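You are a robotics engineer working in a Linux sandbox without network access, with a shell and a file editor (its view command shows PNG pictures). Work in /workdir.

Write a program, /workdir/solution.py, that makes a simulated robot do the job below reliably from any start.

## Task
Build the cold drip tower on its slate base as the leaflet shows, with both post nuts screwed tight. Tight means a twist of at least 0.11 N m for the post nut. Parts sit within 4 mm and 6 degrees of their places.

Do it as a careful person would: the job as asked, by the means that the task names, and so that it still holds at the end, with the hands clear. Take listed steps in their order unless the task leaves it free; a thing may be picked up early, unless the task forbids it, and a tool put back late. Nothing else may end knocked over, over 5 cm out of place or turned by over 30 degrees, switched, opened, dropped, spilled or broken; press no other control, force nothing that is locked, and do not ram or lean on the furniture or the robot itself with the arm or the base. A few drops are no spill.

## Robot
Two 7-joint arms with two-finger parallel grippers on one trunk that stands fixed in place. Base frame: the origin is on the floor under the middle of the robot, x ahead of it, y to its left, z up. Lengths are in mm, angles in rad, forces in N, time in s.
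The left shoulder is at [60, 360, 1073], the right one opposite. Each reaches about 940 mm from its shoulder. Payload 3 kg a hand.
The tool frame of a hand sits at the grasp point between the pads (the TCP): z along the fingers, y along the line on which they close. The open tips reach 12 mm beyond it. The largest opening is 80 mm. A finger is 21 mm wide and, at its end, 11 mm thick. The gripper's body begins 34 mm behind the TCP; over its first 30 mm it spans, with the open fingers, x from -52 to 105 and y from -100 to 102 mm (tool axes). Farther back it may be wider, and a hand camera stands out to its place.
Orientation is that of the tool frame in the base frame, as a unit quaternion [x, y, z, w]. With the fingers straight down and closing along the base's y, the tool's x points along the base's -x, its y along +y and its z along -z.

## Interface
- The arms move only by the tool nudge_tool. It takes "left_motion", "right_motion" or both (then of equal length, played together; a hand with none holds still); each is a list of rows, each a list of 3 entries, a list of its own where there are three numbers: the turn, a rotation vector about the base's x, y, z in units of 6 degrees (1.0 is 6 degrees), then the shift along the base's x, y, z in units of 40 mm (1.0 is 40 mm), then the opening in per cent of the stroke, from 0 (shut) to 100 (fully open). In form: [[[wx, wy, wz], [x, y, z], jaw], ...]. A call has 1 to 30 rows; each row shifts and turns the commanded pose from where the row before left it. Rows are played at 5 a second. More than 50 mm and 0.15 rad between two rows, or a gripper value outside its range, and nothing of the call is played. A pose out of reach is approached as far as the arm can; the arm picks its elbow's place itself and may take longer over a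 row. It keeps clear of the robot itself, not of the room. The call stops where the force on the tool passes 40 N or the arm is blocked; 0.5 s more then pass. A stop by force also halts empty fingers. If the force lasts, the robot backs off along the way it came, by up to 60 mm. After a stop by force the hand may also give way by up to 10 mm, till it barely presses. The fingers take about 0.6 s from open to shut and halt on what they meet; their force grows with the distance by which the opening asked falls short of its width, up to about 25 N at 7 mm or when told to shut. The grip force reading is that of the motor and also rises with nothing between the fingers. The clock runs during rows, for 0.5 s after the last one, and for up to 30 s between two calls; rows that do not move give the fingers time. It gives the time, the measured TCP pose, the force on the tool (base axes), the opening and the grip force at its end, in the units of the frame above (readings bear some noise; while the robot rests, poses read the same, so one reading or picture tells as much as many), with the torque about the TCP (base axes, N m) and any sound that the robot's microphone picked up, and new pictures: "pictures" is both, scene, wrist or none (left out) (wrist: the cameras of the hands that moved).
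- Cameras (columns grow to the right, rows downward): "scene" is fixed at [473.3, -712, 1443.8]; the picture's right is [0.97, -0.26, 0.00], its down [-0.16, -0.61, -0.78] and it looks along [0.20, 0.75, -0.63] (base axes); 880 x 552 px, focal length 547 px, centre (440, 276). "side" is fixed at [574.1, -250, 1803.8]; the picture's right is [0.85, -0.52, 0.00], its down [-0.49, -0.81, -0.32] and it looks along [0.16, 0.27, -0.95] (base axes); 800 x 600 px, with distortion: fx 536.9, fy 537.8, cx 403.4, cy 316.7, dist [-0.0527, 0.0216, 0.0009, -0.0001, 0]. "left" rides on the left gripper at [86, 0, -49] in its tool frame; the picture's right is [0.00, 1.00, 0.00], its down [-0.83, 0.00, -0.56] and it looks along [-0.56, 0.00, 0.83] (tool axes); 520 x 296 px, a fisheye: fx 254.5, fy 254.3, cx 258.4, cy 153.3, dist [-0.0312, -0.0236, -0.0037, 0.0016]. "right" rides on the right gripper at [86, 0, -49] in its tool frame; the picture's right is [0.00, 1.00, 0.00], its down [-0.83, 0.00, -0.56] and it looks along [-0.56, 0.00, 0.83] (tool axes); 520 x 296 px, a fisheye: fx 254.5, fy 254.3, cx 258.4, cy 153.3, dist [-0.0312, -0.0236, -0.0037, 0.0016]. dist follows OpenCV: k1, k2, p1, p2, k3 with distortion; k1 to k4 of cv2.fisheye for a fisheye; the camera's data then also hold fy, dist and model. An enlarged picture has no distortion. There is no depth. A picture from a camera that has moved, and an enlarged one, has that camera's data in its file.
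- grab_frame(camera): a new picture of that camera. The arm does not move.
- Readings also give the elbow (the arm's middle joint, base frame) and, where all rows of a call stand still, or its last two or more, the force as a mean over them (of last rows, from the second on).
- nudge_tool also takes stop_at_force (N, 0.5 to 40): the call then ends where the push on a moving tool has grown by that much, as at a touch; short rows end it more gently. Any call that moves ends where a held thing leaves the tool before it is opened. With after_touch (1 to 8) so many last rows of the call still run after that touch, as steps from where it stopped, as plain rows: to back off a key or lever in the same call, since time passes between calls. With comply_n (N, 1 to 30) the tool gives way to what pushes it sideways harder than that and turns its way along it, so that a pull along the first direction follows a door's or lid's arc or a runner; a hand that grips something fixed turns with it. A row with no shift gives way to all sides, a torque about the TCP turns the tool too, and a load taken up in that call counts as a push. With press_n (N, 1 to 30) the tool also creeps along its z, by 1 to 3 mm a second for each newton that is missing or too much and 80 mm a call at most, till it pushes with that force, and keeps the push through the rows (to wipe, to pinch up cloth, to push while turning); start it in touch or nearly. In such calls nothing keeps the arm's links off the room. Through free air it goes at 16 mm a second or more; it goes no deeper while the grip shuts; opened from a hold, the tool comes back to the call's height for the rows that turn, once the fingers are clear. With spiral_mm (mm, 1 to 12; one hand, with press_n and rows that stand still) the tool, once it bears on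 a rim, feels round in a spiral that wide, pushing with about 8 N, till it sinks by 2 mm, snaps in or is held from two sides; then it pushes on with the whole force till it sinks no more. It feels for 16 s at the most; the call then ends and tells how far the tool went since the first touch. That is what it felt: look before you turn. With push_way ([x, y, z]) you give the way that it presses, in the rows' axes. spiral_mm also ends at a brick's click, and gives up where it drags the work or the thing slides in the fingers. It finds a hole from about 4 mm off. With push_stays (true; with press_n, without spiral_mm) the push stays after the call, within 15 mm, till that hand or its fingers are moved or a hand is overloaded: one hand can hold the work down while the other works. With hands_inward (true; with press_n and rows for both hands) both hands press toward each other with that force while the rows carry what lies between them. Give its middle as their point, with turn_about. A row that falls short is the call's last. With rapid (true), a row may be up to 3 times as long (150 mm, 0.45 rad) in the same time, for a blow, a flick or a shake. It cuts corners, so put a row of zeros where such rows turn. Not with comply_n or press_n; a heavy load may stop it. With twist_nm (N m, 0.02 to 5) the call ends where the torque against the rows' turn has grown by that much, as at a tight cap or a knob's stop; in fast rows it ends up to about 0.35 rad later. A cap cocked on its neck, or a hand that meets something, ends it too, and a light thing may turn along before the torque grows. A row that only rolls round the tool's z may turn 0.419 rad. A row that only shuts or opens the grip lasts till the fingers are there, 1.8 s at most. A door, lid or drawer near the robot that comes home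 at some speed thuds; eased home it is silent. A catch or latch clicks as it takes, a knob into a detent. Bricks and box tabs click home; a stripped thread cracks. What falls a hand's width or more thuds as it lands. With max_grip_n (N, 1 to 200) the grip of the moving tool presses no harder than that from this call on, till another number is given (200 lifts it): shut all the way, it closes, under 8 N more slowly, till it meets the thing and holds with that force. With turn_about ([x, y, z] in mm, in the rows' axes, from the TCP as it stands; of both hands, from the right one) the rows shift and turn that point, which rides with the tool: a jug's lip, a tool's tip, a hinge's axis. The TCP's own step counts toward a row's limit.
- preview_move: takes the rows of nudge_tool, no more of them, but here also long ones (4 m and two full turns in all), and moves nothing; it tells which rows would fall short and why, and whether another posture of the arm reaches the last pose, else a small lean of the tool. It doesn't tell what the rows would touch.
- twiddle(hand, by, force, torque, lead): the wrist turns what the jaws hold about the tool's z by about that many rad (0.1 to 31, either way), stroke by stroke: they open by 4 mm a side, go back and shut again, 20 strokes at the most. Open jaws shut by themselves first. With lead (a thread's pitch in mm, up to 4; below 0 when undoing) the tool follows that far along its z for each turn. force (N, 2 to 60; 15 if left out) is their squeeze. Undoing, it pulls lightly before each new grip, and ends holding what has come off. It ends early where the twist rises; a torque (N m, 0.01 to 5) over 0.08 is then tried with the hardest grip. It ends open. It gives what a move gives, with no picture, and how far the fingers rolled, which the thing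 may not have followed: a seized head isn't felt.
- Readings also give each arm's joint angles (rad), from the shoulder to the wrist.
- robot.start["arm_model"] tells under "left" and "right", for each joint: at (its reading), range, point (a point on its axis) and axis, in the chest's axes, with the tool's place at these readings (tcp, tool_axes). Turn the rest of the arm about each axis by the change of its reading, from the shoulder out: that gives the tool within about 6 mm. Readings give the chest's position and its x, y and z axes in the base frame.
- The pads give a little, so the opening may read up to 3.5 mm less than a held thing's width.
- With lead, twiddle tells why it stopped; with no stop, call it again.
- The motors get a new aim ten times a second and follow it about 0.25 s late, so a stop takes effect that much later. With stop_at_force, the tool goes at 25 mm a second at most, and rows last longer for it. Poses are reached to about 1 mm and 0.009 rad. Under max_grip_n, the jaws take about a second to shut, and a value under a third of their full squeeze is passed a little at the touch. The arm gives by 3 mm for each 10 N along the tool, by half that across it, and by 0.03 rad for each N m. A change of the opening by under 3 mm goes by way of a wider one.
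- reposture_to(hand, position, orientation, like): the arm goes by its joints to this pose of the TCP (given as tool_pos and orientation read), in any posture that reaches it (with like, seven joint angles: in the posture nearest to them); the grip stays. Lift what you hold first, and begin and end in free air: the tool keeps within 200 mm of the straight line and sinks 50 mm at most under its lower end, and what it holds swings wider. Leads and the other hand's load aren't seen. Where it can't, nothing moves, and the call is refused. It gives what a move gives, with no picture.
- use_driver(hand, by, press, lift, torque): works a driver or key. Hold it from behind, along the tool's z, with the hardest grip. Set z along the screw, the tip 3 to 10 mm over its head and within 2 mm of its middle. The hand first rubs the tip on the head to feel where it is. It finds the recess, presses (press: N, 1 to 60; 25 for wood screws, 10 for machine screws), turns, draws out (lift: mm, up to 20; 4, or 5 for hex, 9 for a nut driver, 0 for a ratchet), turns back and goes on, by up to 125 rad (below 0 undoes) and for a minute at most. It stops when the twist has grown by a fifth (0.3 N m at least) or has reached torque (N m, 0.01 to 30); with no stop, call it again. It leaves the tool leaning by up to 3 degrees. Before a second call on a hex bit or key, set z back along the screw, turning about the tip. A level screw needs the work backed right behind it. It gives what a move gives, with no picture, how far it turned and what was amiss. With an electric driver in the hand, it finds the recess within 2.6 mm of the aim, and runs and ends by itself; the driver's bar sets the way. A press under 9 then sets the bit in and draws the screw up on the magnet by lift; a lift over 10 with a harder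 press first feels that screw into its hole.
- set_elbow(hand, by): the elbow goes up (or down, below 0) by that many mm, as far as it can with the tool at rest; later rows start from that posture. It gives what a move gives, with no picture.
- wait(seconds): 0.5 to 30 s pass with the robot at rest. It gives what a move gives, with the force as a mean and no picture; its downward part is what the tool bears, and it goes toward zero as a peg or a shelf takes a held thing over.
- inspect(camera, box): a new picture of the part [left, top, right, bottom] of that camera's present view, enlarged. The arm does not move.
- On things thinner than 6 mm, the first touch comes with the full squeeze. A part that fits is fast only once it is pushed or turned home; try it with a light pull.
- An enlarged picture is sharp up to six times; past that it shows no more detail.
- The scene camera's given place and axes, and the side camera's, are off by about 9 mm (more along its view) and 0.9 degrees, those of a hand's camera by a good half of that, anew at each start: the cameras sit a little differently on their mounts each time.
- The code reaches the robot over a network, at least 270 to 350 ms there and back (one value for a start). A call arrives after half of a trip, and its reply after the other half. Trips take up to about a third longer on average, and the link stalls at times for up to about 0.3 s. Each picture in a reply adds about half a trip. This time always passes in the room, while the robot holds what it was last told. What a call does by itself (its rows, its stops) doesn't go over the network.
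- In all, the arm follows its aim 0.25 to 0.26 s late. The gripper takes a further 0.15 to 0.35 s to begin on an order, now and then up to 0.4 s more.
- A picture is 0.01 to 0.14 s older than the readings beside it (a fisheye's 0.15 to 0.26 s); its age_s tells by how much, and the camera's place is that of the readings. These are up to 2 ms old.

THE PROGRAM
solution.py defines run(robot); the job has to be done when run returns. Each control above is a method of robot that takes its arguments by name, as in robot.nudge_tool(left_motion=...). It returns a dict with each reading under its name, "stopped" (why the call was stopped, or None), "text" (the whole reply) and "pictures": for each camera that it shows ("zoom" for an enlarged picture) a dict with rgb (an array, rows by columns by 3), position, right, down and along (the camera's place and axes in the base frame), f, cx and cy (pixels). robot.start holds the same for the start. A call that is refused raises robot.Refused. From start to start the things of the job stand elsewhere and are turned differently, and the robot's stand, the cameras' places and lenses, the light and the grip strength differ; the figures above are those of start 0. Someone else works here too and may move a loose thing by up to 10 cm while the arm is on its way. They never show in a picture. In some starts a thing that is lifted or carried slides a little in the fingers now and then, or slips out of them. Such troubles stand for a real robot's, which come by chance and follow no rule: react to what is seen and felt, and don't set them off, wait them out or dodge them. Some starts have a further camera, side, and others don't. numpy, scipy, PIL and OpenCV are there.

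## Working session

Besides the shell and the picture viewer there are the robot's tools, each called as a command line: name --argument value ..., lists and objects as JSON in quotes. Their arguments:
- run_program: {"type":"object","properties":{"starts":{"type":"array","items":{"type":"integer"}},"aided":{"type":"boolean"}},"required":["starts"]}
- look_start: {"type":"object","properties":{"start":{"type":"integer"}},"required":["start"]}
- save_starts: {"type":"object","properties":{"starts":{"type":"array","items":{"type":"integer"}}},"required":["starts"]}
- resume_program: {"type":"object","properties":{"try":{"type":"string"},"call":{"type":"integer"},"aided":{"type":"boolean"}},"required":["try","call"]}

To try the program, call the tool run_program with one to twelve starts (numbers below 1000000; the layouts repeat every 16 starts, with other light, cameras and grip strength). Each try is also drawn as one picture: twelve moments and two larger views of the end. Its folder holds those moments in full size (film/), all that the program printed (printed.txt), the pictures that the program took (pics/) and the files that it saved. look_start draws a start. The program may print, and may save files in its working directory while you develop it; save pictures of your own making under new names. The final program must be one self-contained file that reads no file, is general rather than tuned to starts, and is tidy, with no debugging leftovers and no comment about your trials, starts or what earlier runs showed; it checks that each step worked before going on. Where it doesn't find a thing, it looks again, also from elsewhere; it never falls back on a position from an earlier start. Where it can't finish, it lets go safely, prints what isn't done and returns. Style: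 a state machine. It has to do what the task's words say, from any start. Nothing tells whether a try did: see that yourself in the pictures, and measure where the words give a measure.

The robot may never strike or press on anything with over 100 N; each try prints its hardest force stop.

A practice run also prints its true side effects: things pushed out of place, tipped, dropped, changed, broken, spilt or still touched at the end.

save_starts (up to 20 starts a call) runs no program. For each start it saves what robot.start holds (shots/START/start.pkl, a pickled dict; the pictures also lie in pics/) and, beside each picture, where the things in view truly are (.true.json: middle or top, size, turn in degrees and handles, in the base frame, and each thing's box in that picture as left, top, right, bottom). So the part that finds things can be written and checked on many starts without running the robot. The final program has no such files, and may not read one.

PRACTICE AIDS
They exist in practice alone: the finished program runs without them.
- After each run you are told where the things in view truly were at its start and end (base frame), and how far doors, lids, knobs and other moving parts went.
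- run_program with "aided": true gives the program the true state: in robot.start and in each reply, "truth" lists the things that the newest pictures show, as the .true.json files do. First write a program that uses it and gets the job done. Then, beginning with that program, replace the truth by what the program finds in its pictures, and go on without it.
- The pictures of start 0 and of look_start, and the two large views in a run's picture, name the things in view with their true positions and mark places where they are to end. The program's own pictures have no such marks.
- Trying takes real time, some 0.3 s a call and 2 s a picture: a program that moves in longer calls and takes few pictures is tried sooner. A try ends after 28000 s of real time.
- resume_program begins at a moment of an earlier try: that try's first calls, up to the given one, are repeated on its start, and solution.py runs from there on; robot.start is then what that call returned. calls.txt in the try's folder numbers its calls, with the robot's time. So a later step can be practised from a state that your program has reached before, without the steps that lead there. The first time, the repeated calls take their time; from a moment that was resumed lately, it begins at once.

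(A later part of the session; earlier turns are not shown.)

```bash
cd /workdir; ls; wc -l src/*.py
```

```text
dev
pics
runs
shots
solution.py
src
start0
  106 src/10_head.py
  171 src/20_shapes.py
   70 src/30_parts.py
  284 src/40_vision.py
  221 src/50_room.py
  100 src/55_search.py
  196 src/60_arm.py
  142 src/65_scout.py
  273 src/70_plan.py
  391 src/80_builder.py
 1954 total
```

```bash
cd /workdir; cat src/65_scout.py src/55_search.py
```

```text
# ------------------------------------------------------------------------------------- scouting

STOCK = {"shelf": 2, "pale post": 2, "dark post": 2, "tank": 1, "spreader": 1, "carafe": 1, "lid": 1,
         "needle": 1, "basket": 1, "funnel": 1, "nut": 2, "ring": 2, "glass": 1}
SURE, LIKELY, DOUBTFUL = 0.62, 0.48, 0.25
LOOKING_HEIGHT = 195.0


class Scout:
    """Finds the things of the room with the hand cameras."""

    def __init__(self, arms, room):
        self.arms, self.room = arms, room

    def make_way(self, arm):
        """Sends every other arm to rest."""
        for other in self.arms:
            if other is not arm:
                other.retire()

    def watch(self, points, distance=320.0, unlike=(), subject=None):
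        """A picture of some points, by preference from another side than some views; in a list, empty if none."""
        point, choices = points.mean(axis=0), []
        for arm in (arm for arm in self.arms if not arm.held):
            poses = arm.viewpoints(point, distance, np.arange(-180, 180, 15) * DEG, np.arange(-15, 61, 15) * DEG)
            clear, leeway = arm.clearance(poses)
            poses = poses[(clear > 25) & (leeway > 8) & (spot(poses)[:, 2] > self.room.floor + LOOKING_HEIGHT)]
            if not len(poses):
                continue
            eyes, states = spot(poses @ arm.eye), arm.limb.state(poses)
            costs = norm((states - arm.limb.state(arm.aim)) * STATE_SCALE) / 600 + 0.5 * np.abs(states[:, 5])
            costs += np.clip(-arm.limb.side * (point[1] - self.room.middle[1]) / 80, 0, 3)
            for view in unlike:
                costs += 5 * np.maximum(0.65 - norm(unit(eyes - point) - unit(spot(view.camera) - point)), 0)
            for other in self.room.without(subject):
                costs += sum(other.hides(eyes, corner) for corner in (points + 2 * point)[::len(points) // 6] / 3) / 4
            choices += [(cost, arm, pose) for cost, pose in zip(costs, poses)]
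        for _, arm, pose in sorted(choices, key=lambda choice: choice[0])[:6]:
            if arm.route(pose) is not None:
                self.make_way(arm)
                arm.travel(pose)
                return [arm.look(points)]
        return []

    def watch_twice(self, points, distance=320.0, subject=None):
        first = self.watch(points, distance, subject=subject)
        return first + self.watch(points, distance, first, subject)

    def find_base(self):
        """Looks along the table until a picture shows the base."""
        places = grid(np.arange(540, 820, 5), np.arange(-400, 400, 5))
        for y in (0, -130, 130, -260, 260):
            views = self.watch(box_around(np.array([680.0, y, TABLE_HEIGHT]), [130, 200, 0]), 380)
            poses = resting("base", attitudes("base", True)[0], places, TABLE_HEIGHT)
            scores = sightings(views, "base", poses, 6)
            if scores.max() > 0.72:
                self.room.base = Thing("base", poses[scores.argmax()])
                self.room.things = [self.room.base]
                return
        raise Trouble("the base is not to be seen")

    def calibrate(self):
        """Learns how each hand's camera sits, and the base's exact pose, from all round the base."""
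        base = self.room.base
        top = spot(base.pose, base.shape.height)
        views = []
        for arm in self.arms:
            self.make_way(arm)
            for yaw, tilt, distance, aside in ((0, 0, 330, 170), (0, 0, 330, -110), (-65, 0, 240, 0), (0, -18, 260, 0),
                                               (0, 0, 330, 0), (80, 0, 240, 0), (165, 10, 240, 0), (165, 34, 260, 0)):
                pose = arm.viewpoints(top + [0, arm.limb.side * aside, 0], distance,
                                      [-arm.limb.side * yaw * DEG], [tilt * DEG])
                if arm.clearance(pose)[0] > 20:
                    arm.travel(pose[0])
                    views.append(arm.look(box_around(top, [60, 110, 0])))
        if calibrate(views, base) < 0.8:
            self.room.base, self.room.things = None, []
            for arm in self.arms:
                arm.mount[:] = np.eye(4)
            raise Trouble("the pictures of the base do not agree")

    def missing(self):
        kinds = [thing.kind for thing in self.room.things]
        return [kind for kind, count in STOCK.items() for _ in range(count - kinds.count(kind))]

    def close_views(self, thing):
        points = apply(thing.pose, thing.shape.hull(14))
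        return self.watch_twice(points, 270, thing) or self.watch_twice(points, 400, thing)

    def examine(self, guess, views):
        """A thing near a guess as close views show it, the share of its outline in them, and its credit."""
        if not views:
            return guess, 0.0, 0.0
        swing = 4 / max(guess.shape.radius, guess.shape.height / 1.5)
        thing, share = locate(views, guess, [6, 6, 6, swing, swing, 0], [2, 2, 2, 0.1, 0.1, 0.1],
                              self.room.things, step=2.0)
        return thing, share, credit(views, thing, share)

    def identify(self, guess):
        """A thing on the table from close by, and its credit; it may well lie otherwise than guessed."""
        views = self.close_views(guess)
        thing, _, worth = self.examine(guess, views)
        found = [(thing, worth)]
        if views and worth < SURE:
            places = guess.middle[:2] + grid(steps(9, 3), steps(9, 3))
            found += search(views, guess.kind, self.room, places, self.room.things, False, 8)
        return max(found, key=lambda pair: pair[1])

    def take_stock(self, views, places, again=False):
        """Adds to the room those missing things that the views show over some places."""
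        for upright in (True, False):
            for kind in dict.fromkeys(self.missing()):
                if not upright and (kind == "ring" or kind not in TINTS and len(places) > 8000):
                    continue
                count = self.missing().count(kind) + (2 if kind in TINTS else 5)
                doubted = []
                for guess, worth in search(views, kind, self.room, places, self.room.things, upright, count):
                    if worth > DOUBTFUL and kind in self.missing() and not overlaps(guess, self.room.things + doubted):
                        thing = guess
                        if not upright or worth < SURE and kind != "ring":
                            thing, worth = self.identify(guess)
                        if worth > (LIKELY if kind != "ring" else 0.3):
                            self.room.add(thing, with_stand=not again)
                        else:
                            doubted.append(guess)

    def survey(self, again=False):
        """Looks over the whole mat."""
        views = []
        for y in (330, 200, 65, -330, -200, -65):
            for x in (-105, 105):
                patch = box_around(np.append(self.room.middle + [x, y], self.room.floor + 40), [135, 140, 40])
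                views += self.watch(patch, 330, views[-2:-1] if again else ())
        self.take_stock(views, self.room.places(4), again)

    def look_round(self, point, reach):
        """Looks for the missing things near a point."""
        patch = box_around(np.append(point[:2], self.room.floor + 40), [reach + 30, reach + 30, 40])
        places = self.room.places(4)
        self.take_stock(self.watch_twice(patch, 340), places[norm(places - point[:2]) < reach], again=True)


# --------------------------------------------------------------------------------------- search

def resting(kind, rotation, places, level):
    """Poses of a kind, turned so, with its middle over places and its lowest point at a level."""
    shape = SHAPES[kind]
    height = np.broadcast_to(level + shape.depth(rotation[2]), places.shape[:-1])
    middles = np.concatenate([places, height[..., None]], axis=-1)
    return frame(middles - rotation[:, 2] * shape.height / 2, rotation)


def attitudes(kind, upright):
    """Rotations in which a kind stands, or else in which it may lean or lie."""
    shape, lengthwise = SHAPES[kind], turn(90 * DEG * UP)
    if isinstance(shape, Slab):
        return [lengthwise] if upright else list(turn(np.outer(np.arange(0, 180, 4) * DEG, UP)))
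    if upright:
        return [lengthwise]
    lever, rotations = max(shape.height / 2, shape.radius / 2), []
    for angle in [20 * DEG] + [angle for angle in shape.leans() if angle > 0.1]:
        count = 1 + int(2 * np.pi * lever * abs(np.sin(angle)) / (3 + lever / 16))
        rotations += [turn(2 * np.pi * k / count * UP) @ turn([0, angle, 0]) for k in range(count)]
    return rotations


def end_for_end(thing):
    """A lying thing the other way round, with its longest part in the same place."""
    _, bottom, top = max(thing.shape.drums, key=lambda drum: drum[2] - drum[1])
    return Thing(thing.kind, thing.pose @ frame((bottom + top) * UP, DOWNWARD))


def sightings(views, kind, poses, slack):
    """How much of its outline and colour the views show for a kind at many equally turned poses."""
    sums, shape = np.zeros((4, len(poses))), SHAPES[kind]
    tiles = np.floor((spot(poses) - spot(poses).min(axis=0))[:, :2] / 112) @ [1000, 1]
    for tile in np.unique(tiles):
        some = tiles == tile
        there = Thing(kind, poses[some].mean(axis=0))
        for view in views:
            scale = view.scale(there.middle)
            if view.inside(view.project(there.middle[None]), -56 * scale)[0]:
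                apart = scale * np.clip(max(shape.radius, shape.height / 3) / 3.5, 4, 10)
                sums[:2, some] += edge_scores(view, there, poses[some], slack, (), apart, True)
                sums[2:, some] += np.sum(view.likeness(kind, poses[some], shape.marks), axis=2)
    return sums[0] / (sums[1] + 15) * np.sqrt(sums[2] / (sums[3] + 1))


def overlaps(thing, others):
    """Whether a thing would fill the same space as another that it can't stand in."""
    balls = apply(thing.pose, thing.shape.balls[:, :3])
    return any(np.min(other.distance(balls) - thing.shape.balls[:, 3]) < -7 for other in others
               if STANDS.get(thing.kind) != other.kind and STANDS.get(other.kind) != thing.kind)


def credit(views, thing, share):
    """How well the views bear out a thing of which that share of the outline was found."""
    like, shown = np.sum([view.likeness(thing.kind, thing.pose[None], thing.shape.marks) for view in views],
                         axis=(0, 2, 3))
    return share * np.sqrt(like / (shown + 1))


def promising(views, kind, room, places, others):
    """Those places over which the views show something of a kind's colour that is no known thing."""
    shape = SHAPES[kind]
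    points = np.column_stack([places, room.level(places) + min(shape.radius, shape.height / 2)])
    like, shown = np.sum([view.likeness(kind, frame()[None], points) for view in views], axis=(0, 2))
    worth = like / (shown + 0.5) * (room.gaps(points, 0.0, others) > 0.5 * min(shape.radius, shape.height))
    return places[np.argsort(-worth)[:800]]


def search(views, kind, room, places, others, upright=True, count=4):
    """The likeliest things of a kind over some places, best first, each with its credit."""
    if not views:
        return []
    if kind == "needle" and upright:
        stands = [other for other in others if other.kind != STANDS[kind]]
        return [(Thing(kind, thing.pose), worth)
                for thing, worth in search(views, "needle in its stand", room, places, stands)]
    if not upright and kind in TINTS:
        places = promising(views, kind, room, places, others)
    guesses = []
    for rotation in attitudes(kind, upright):
        poses = resting(kind, rotation, places, room.level(places) + RAISED.get(kind, 0) * upright)
        scores = sightings(views, kind, poses, 2.4 if upright else 3.0)
        for _ in range(25 if upright else 6):
            best = scores.argmax()
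            guesses.append((scores[best], Thing(kind, poses[best])))
            scores[norm(places - places[best]) < 22] = 0
    guesses = [thing for score, thing in sorted(guesses, key=lambda guess: -guess[0])
               if score > 0.15 and not overlaps(thing, others)]
    found = []
    for guess in guesses[:count if upright else 3 * count]:
        showing = [view for view in views if view.inside(view.project(guess.middle[None]), 10)[0]]
        swing = 0.03 if upright else 0.2
        spread = [2, 2, 1 if upright else 4, swing, swing, swing]
        if showing:
            thing, share = locate(showing, guess, [3, 3, 0 if upright else 6, 0, 0, 0], spread, others, step=1.5)
            found.append((thing, credit(showing, thing, share)))
    return sorted(found, key=lambda pair: -pair[1])
```

```bash
cd /workdir; cat src/80_builder.py
```

```text
# -------------------------------------------------------------------------------- state machine

SETBACKS_ALLOWED, SURVEYS_ALLOWED, DEADLOCKS_ALLOWED = 16, 3, 2
PROBES = [(1.3, 0), (-1.3, 0), (0, 1.2), (0, -1.2), (2.6, 0), (-2.6, 0), (0, 0)]
NUT_PUSH, NUT_SNUG, NUT_TIGHT = 7.0, 0.16, 0.3
NUT_STROKE, STROKES_ALLOWED = 5.1, 12


class Builder:
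    """The state machine. Each state is a method that returns the next state, or None at the end."""

    def __init__(self, robot):
        self.robot, self.room = robot, Room()
        self.arms = [Arm(robot, name, self.room) for name in ("left", "right")]
        self.arms[0].other, self.arms[1].other = self.arms[::-1]
        self.scout = Scout(self.arms, self.room)
        self.seated, self.tight, self.vetted = {}, set(), []
        self.job, self.helper, self.reviewed = None, None, False
        self.setbacks = self.surveys = self.deadlocks = 0

    def run(self):
        state = self.get_ready
        while state and self.setbacks < SETBACKS_ALLOWED + 6:
            try:
                state = state()
            except (Trouble, self.robot.Refused) as trouble:
                print(f"{state.__name__}: {trouble}")
                self.setbacks += 1
                state = self.recover
        undone = [step.kind for step in LEAFLET if step not in self.seated]
        undone += ["tightening a nut" for _ in self.slack_nuts()]
        print("not done: " + ", ".join(undone) if undone else "the tower is built")

    def slack_nuts(self):
        return [step for step in self.seated if step.kind == "nut" and step not in self.tight]

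    # Choosing what to do

    def get_ready(self):
        for arm in self.arms:
            arm.go(arm.rest, last=8.0)
        self.scout.find_base()
        self.scout.calibrate()
        return self.choose

    def choose(self):
        self.job = None
        todo = [step for step in LEAFLET if step not in self.seated]
        if self.setbacks >= SETBACKS_ALLOWED:
            return self.finish
        if not todo and not self.slack_nuts():
            return self.finish if self.reviewed else self.review
        if not set(self.scout.missing()) - {"ring"}:
            self.surveys = 1
        elif self.surveys < SURVEYS_ALLOWED:
            return self.survey
        for step in self.slack_nuts():
            self.job = screwing(self.arms, self.seated[step], step, self.room.things)
            return self.approach if self.job else self.finish
        self.job = next_job(self.arms, self.room, self.seated, self.vetted)
        return self.approach if self.job else self.look_anew

    def look_anew(self):
        """There is no way to the next part as the room is known, so the loose things are found anew."""
        self.deadlocks += 1
        if self.deadlocks > DEADLOCKS_ALLOWED:
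            return self.finish
        self.room.things = [thing for thing in self.room.things
                            if thing.kind not in HOLDS or thing in self.seated.values()]
        self.surveys = 1
        return self.survey

    def survey(self):
        self.surveys += 1
        self.scout.survey(again=self.surveys > 1)
        return self.choose

    # Fetching

    def sight(self, reach):
        """Finds the job's thing where it stands before the open hand; the pick follows it."""
        job, thing = self.job, self.job.thing
        view = job.arm.look_at(thing, border=reach + 5)
        swing = 0.02 if thing.shape.height > 100 else 0.003
        spread = [2, 2, 0.3, swing, swing, 0.03] if lean(thing.pose) < 4 * DEG else [2, 2, 1, 0.05, 0.05, 0.05]
        found, share = locate([view], thing, [reach, reach, 0, 0, 0, 0], spread, self.room.things)
        if share < 0.55 and credit([view], found, share) < 0.35:
            raise Trouble(f"the {thing.kind} is not where it was")
        job.pick = found.pose @ inverse(thing.pose) @ job.pick
        thing.pose = found.pose

    def approach(self):
        job, arm = self.job, self.job.arm
        self.scout.make_way(arm)
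        arm.opening = opening_for(job.thing.kind)
        arm.travel(drawn_back(job.pick))
        self.sight(8)
        arm.go(drawn_back(job.pick, STAND_OFF - 10))
        if arm.feel(spot(drawn_back(job.pick, 6)) - spot(arm.aim), 6, step=4):
            raise Trouble(f"the hand met something over the {job.thing.kind}")
        return self.brace if job.step in self.seated else self.grasp

    @staticmethod
    def clasp(arm, kind):
        """Shuts the fingers on a thing of some kind."""
        arm.set_jaws(0)
        if abs(arm.gap + 1.5 - HOLDS[kind][1]) > 3.5:
            raise Trouble(f"the fingers closed to {arm.gap} mm on the {kind}")

    def grasp(self):
        job, arm = self.job, self.job.arm
        self.sight(4)
        if arm.steer(job.pick, force=6):
            raise Trouble(f"the hand met something at the {job.thing.kind}")
        self.clasp(arm, job.thing.kind)
        job.origin = job.thing.pose
        arm.hold(job.thing)
        return self.lift

    def lift(self):
        arm = self.job.arm
        if arm.feel(HOLDS[arm.held.kind][2] * UP, 15, step=5):
            raise Trouble(f"the {arm.held.kind} does not come up")
        self.gauge(arm.look_at(arm.held, border=10))
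        return self.carry

    def gauge(self, view):
        """Measures how the held thing sits in the fingers; it may have slid or swung in them."""
        arm, thing = self.job.arm, self.job.thing
        side = arm.tool[:3, 1]
        axes = np.column_stack([np.cross(side, unit(across(UP, side))), side, unit(across(UP, side))])
        share = 0.0
        for search, step in (([3, 1, 5, 0, 0.05, 0], 1.0), ([10, 0, 20, 0, 0.5, 0], 2.0)):
            if share < 0.7:
                fit = locate([view], thing, search, [2, 1, 3, 0.008, 0.02, 0.01], self.room.things,
                             spot(arm.tool), axes, step)
                if not share or fit[1] > share + 0.05:
                    found, share = fit
        if share < 0.35:
            raise Trouble(f"the {thing.kind} is not to be seen in the fingers")
        thing.pose = found.pose
        arm.hold(thing)

    def carry(self):
        job, arm = self.job, self.job.arm
        poses, costs = stance_costs(arm, Thing(job.thing.kind, job.target), inverse(arm.grip)[None],
                                    self.room.without(job.thing), HOVER + job.entry, margin=0.5)
        if not np.isfinite(costs.min()):
            raise Trouble(f"the {job.thing.kind} can't be set down as it is held")
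        pose = poses[0, costs.argmin()]
        job.target = pose @ arm.grip
        arm.travel(shifted(pose, (HOVER + job.entry) * UP))
        return self.align

    # Seating

    def size_up(self):
        """Measures the held thing and its seat in one picture."""
        job, arm = self.job, self.job.arm
        mouth = box_around(spot(job.target, job.entry), [job.thing.shape.radius + 12] * 2 + [15])
        view = arm.look(np.vstack([mouth, apply(arm.held.pose, arm.held.shape.hull(8))]))
        self.gauge(view)
        if job.step:
            supports = [self.seated[LEAFLET[k]] for k in job.step.supports]
            for support in supports:
                found, share = locate([view], support, [1, 1, 0, 0, 0, 0], [1, 1, 0, 0, 0, 0], self.room.things)
                if share > 0.55:
                    support.pose = shifted(support.pose, 0.7 * (spot(found.pose) - spot(support.pose)))
            job.target = seat(self.room.base, job.step, supports, job.target)

    def hover(self, gap, aside=(0, 0)):
        """Holds the thing upright, its foot that far over the mouth of its seat; aside is along the pads and across."""
        job, arm = self.job, self.job.arm
        side = unit(across(arm.tool[:3, 1], UP))
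        pose = shifted(job.target, [*aside, job.entry + gap] @ np.array([np.cross(side, UP), side, UP]))
        pose = pose @ inverse(arm.grip)
        if norm(turn_vector(pose[:3, :3] @ arm.tool[:3, :3].T)) > 8 * DEG:
            raise Trouble(f"the {job.thing.kind} has turned in the fingers")
        arm.steer(pose, force=5)

    def align(self):
        for gap in (12, 3):
            self.size_up()
            self.hover(gap)
        return self.enter

    def shortfall(self):
        """How far the held thing is above its place; of a shelf, the higher hole counts."""
        thing = self.job.thing
        slant = POST_X * abs(thing.pose[2, 0]) if thing.kind == "shelf" else 0
        return thing.middle[2] - Thing(thing.kind, self.job.target).middle[2] + slant

    def lower(self, force, to=None):
        """Lowers the held thing to a shortfall, or else all the way; tells whether it met that force."""
        to = to or self.job.drop or -4
        return self.job.arm.feel(-max(self.shortfall() - to, 0.5) * UP, force, step=1.5)

    def enter(self):
        """Lowers the thing a little way into its seat; where it lands on the rim, it is tried to each side."""
        job = self.job
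        inside = max(job.drop + 2, job.entry - 2.5)
        for aside in PROBES:
            self.lower(3.5, job.entry - 7 if job.entry > 10 else None)
            if self.shortfall() > inside - 2 or job.thing.kind == "shelf":
                self.size_up()
            if self.shortfall() < inside:
                return self.insert
            job.arm.feel((5 if job.thing.kind == "shelf" else 3) * UP, 10)
            self.hover(2.5, aside)
        raise Trouble(f"the {job.thing.kind} does not enter its seat")

    def insert(self):
        """Lowers the thing home; if it binds on the way, it is set straight and pushed a little harder."""
        job = self.job
        home = job.drop + 2
        if self.shortfall() > home:
            self.lower(3.5)
        if self.shortfall() > home:
            self.size_up()
        if self.shortfall() > home:
            self.hover(self.shortfall() - job.entry)
            self.lower(11)
        return self.release

    def release(self):
        job, arm = self.job, self.job.arm
        arm.held, job.thing.pose = None, job.target
        if job.drop:
            self.unhook()
        arm.set_jaws(opening_for(job.thing.kind))
        if self.helper:
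            self.unbrace()
        arm.go(drawn_back(arm.aim))
        return self.verify

    # Screwing

    def unhook(self):
        """Eases the pads off a nut, whose ribs can cling to them."""
        arm = self.job.arm
        arm.set_jaws(HOLDS["nut"][1] + 8)
        arm.feel(-3 * UP, 8, step=1.0)
        arm.play(arm.aim @ frame(rotation=turn(np.outer([1, 2, 3, 2, 1, 0], -0.07 * UP))), stop_at_force=8)

    def brace(self):
        """The other hand holds the shelf, which the nut would else drag round until the far post tips."""
        helper = self.job.arm.other
        pose = bracing(helper, self.seated[UPPER_SHELF], self.room.things)
        if pose is None:
            raise Trouble("the shelf can't be held")
        helper.opening = FULL_OPENING
        helper.travel(drawn_back(pose))
        self.helper = helper
        if helper.steer(pose, force=5):
            helper.shunned.append(pose)
            raise Trouble("the hand met something at the shelf")
        self.clasp(helper, "shelf")
        return self.screw

    def unbrace(self):
        helper, self.helper = self.helper, None
        helper.set_jaws(FULL_OPENING)
        helper.feel(spot(drawn_back(helper.aim)) - spot(helper.aim), 15, step=5)
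        helper.retire()

    def stroke(self, angle, step, twist):
        """Takes the nut anew and turns it, pushing so that its post stays; tells whether it met that twist."""
        job, arm = self.job, self.job.arm
        arm.opening = HOLDS["nut"][1] + 11
        arm.steer(frame(spot(job.pick), turn_between(arm.tool[:3, 2], -UP) @ arm.tool[:3, :3]), force=20)
        arm.roll(-angle - 0.5, 0.4)
        self.clasp(arm, "nut")
        return bool(arm.roll(angle, step, press_n=NUT_PUSH, twist_nm=twist))

    def screw(self):
        for _ in range(STROKES_ALLOWED):
            if self.stroke(NUT_STROKE, 0.3, NUT_SNUG):
                return self.tighten
        raise Trouble("the nut does not come down")

    def tighten(self):
        """Turns on to a firm twist; should the pads slip first, the nut has to bear the lesser one again."""
        if not (self.stroke(2.0, 0.15, NUT_TIGHT) or self.stroke(0.6, 0.15, NUT_SNUG)):
            raise Trouble("the nut does not come tight")
        self.tight.add(self.job.step)
        return self.release

    # Checking

    def verify(self):
        job, thing = self.job, self.job.thing
        view = job.arm.look_at(thing, border=10)
        found, share = locate([view], thing, [3, 3, 7, 0, 0, 0], [2, 2, 2, 0.02, 0.02, 0.02], self.room.things)
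        if share < 0.35 or not matches(found, job.target):
            raise Trouble(f"the {thing.kind} is not seen in its place")
        thing.pose = locate([view], thing, [3, 3, 0, 0, 0, 0], [2, 2, 0, 0, 0, 0.01], self.room.things)[0].pose
        return self.note

    def note(self):
        """Notes whether the job's thing, where it was last seen, is in its place on the tower."""
        step, thing = self.job.step, self.job.thing
        if step:
            self.seated.pop(step, None)
            if matches(thing, nominal(self.room.base, step)) or threaded(thing, self.room.base, step):
                self.seated[step] = thing
            if not matches(thing, screwed_down(self.room.base, step)):
                self.tight.discard(step)
        return self.choose

    def review(self):
        """Looks over the whole tower once more; a part that is not seen in its place is looked for."""
        self.reviewed, base, self.job = True, self.room.base, None
        views = [view for height in (300, 130)
                 for view in self.scout.watch_twice(box_around(spot(base.pose, height), [30, 95, 100]), 330, base)]
        for step, thing in self.seated.items():
            if views and locate(views, thing, [2, 2, 2, 0, 0, 0], [2, 2, 2, 0, 0, 0], self.room.things)[1] < 0.35:
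                self.job = Job(thing, thing.pose, step, self.arms[0], self.arms[0].aim, 0)
                return self.recheck
        return self.finish

    def finish(self):
        self.job = None
        self.scout.make_way(None)
        return None

    # Setbacks

    def recover(self):
        """Draws back from where it went wrong, and goes on with the thing if it is still in the fingers."""
        job = self.job
        if not job:
            for arm in self.arms:
                arm.feel(20 * UP, 15, step=5)
            return self.choose if self.room.base or self.setbacks >= SETBACKS_ALLOWED else self.get_ready
        arm = job.arm
        if not arm.held:
            return self.withdraw
        job.tries += 1
        if job.tries > 4 or self.setbacks > SETBACKS_ALLOWED + 1:
            return self.let_go
        arm.shunned.append(job.target @ inverse(arm.grip))
        if norm((spot(job.thing.pose) - spot(job.target))[:2]) < 20:
            arm.feel(max(HOVER + job.entry - self.shortfall(), 1) * UP, 15, step=4)
        if job.tries > 2 or self.setbacks >= SETBACKS_ALLOWED:
            job.step, job.target = None, job.origin
        return self.lift if norm(spot(job.thing.pose) - spot(job.origin)) < 20 else self.carry

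    def withdraw(self):
        """Takes the empty hand away; the thing is looked for first where it was taken or was to go."""
        job, arm = self.job, self.job.arm
        arm.shunned.append(job.pick)
        arm.set_jaws(max(arm.gap, opening_for(job.thing.kind)))
        if self.helper:
            self.unbrace()
        arm.feel(spot(drawn_back(arm.aim, 40)) - spot(arm.aim), 15, step=5)
        if job.origin is None:
            return self.recheck
        for pose in (job.target, job.origin):
            if norm((Thing(job.thing.kind, pose).middle - job.thing.middle)[:2]) < 30:
                job.thing.pose = pose
                return self.recheck
        return self.seek

    def let_go(self):
        """Sets the held thing down on whatever is under it."""
        arm = self.job.arm
        arm.feel((self.room.floor - MAT_THICKNESS - spot(arm.tool)[2]) * UP, 4, step=4)
        self.job.target = self.job.thing.pose
        return self.release

    def recheck(self):
        """Looks from two sides whether the job's thing is about where it should be."""
        thing, share, _ = self.scout.examine(self.job.thing, self.scout.close_views(self.job.thing))
        if share < 0.5:
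            return self.seek
        self.job.thing.pose = thing.pose
        return self.note

    def seek(self):
        job, self.job = self.job, None
        self.room.things.remove(job.thing)
        self.seated.pop(job.step, None)
        self.tight.discard(job.step)
        self.scout.look_round(job.thing.middle, 150)
        return self.choose


def run(robot):
    Builder(robot).run()
```

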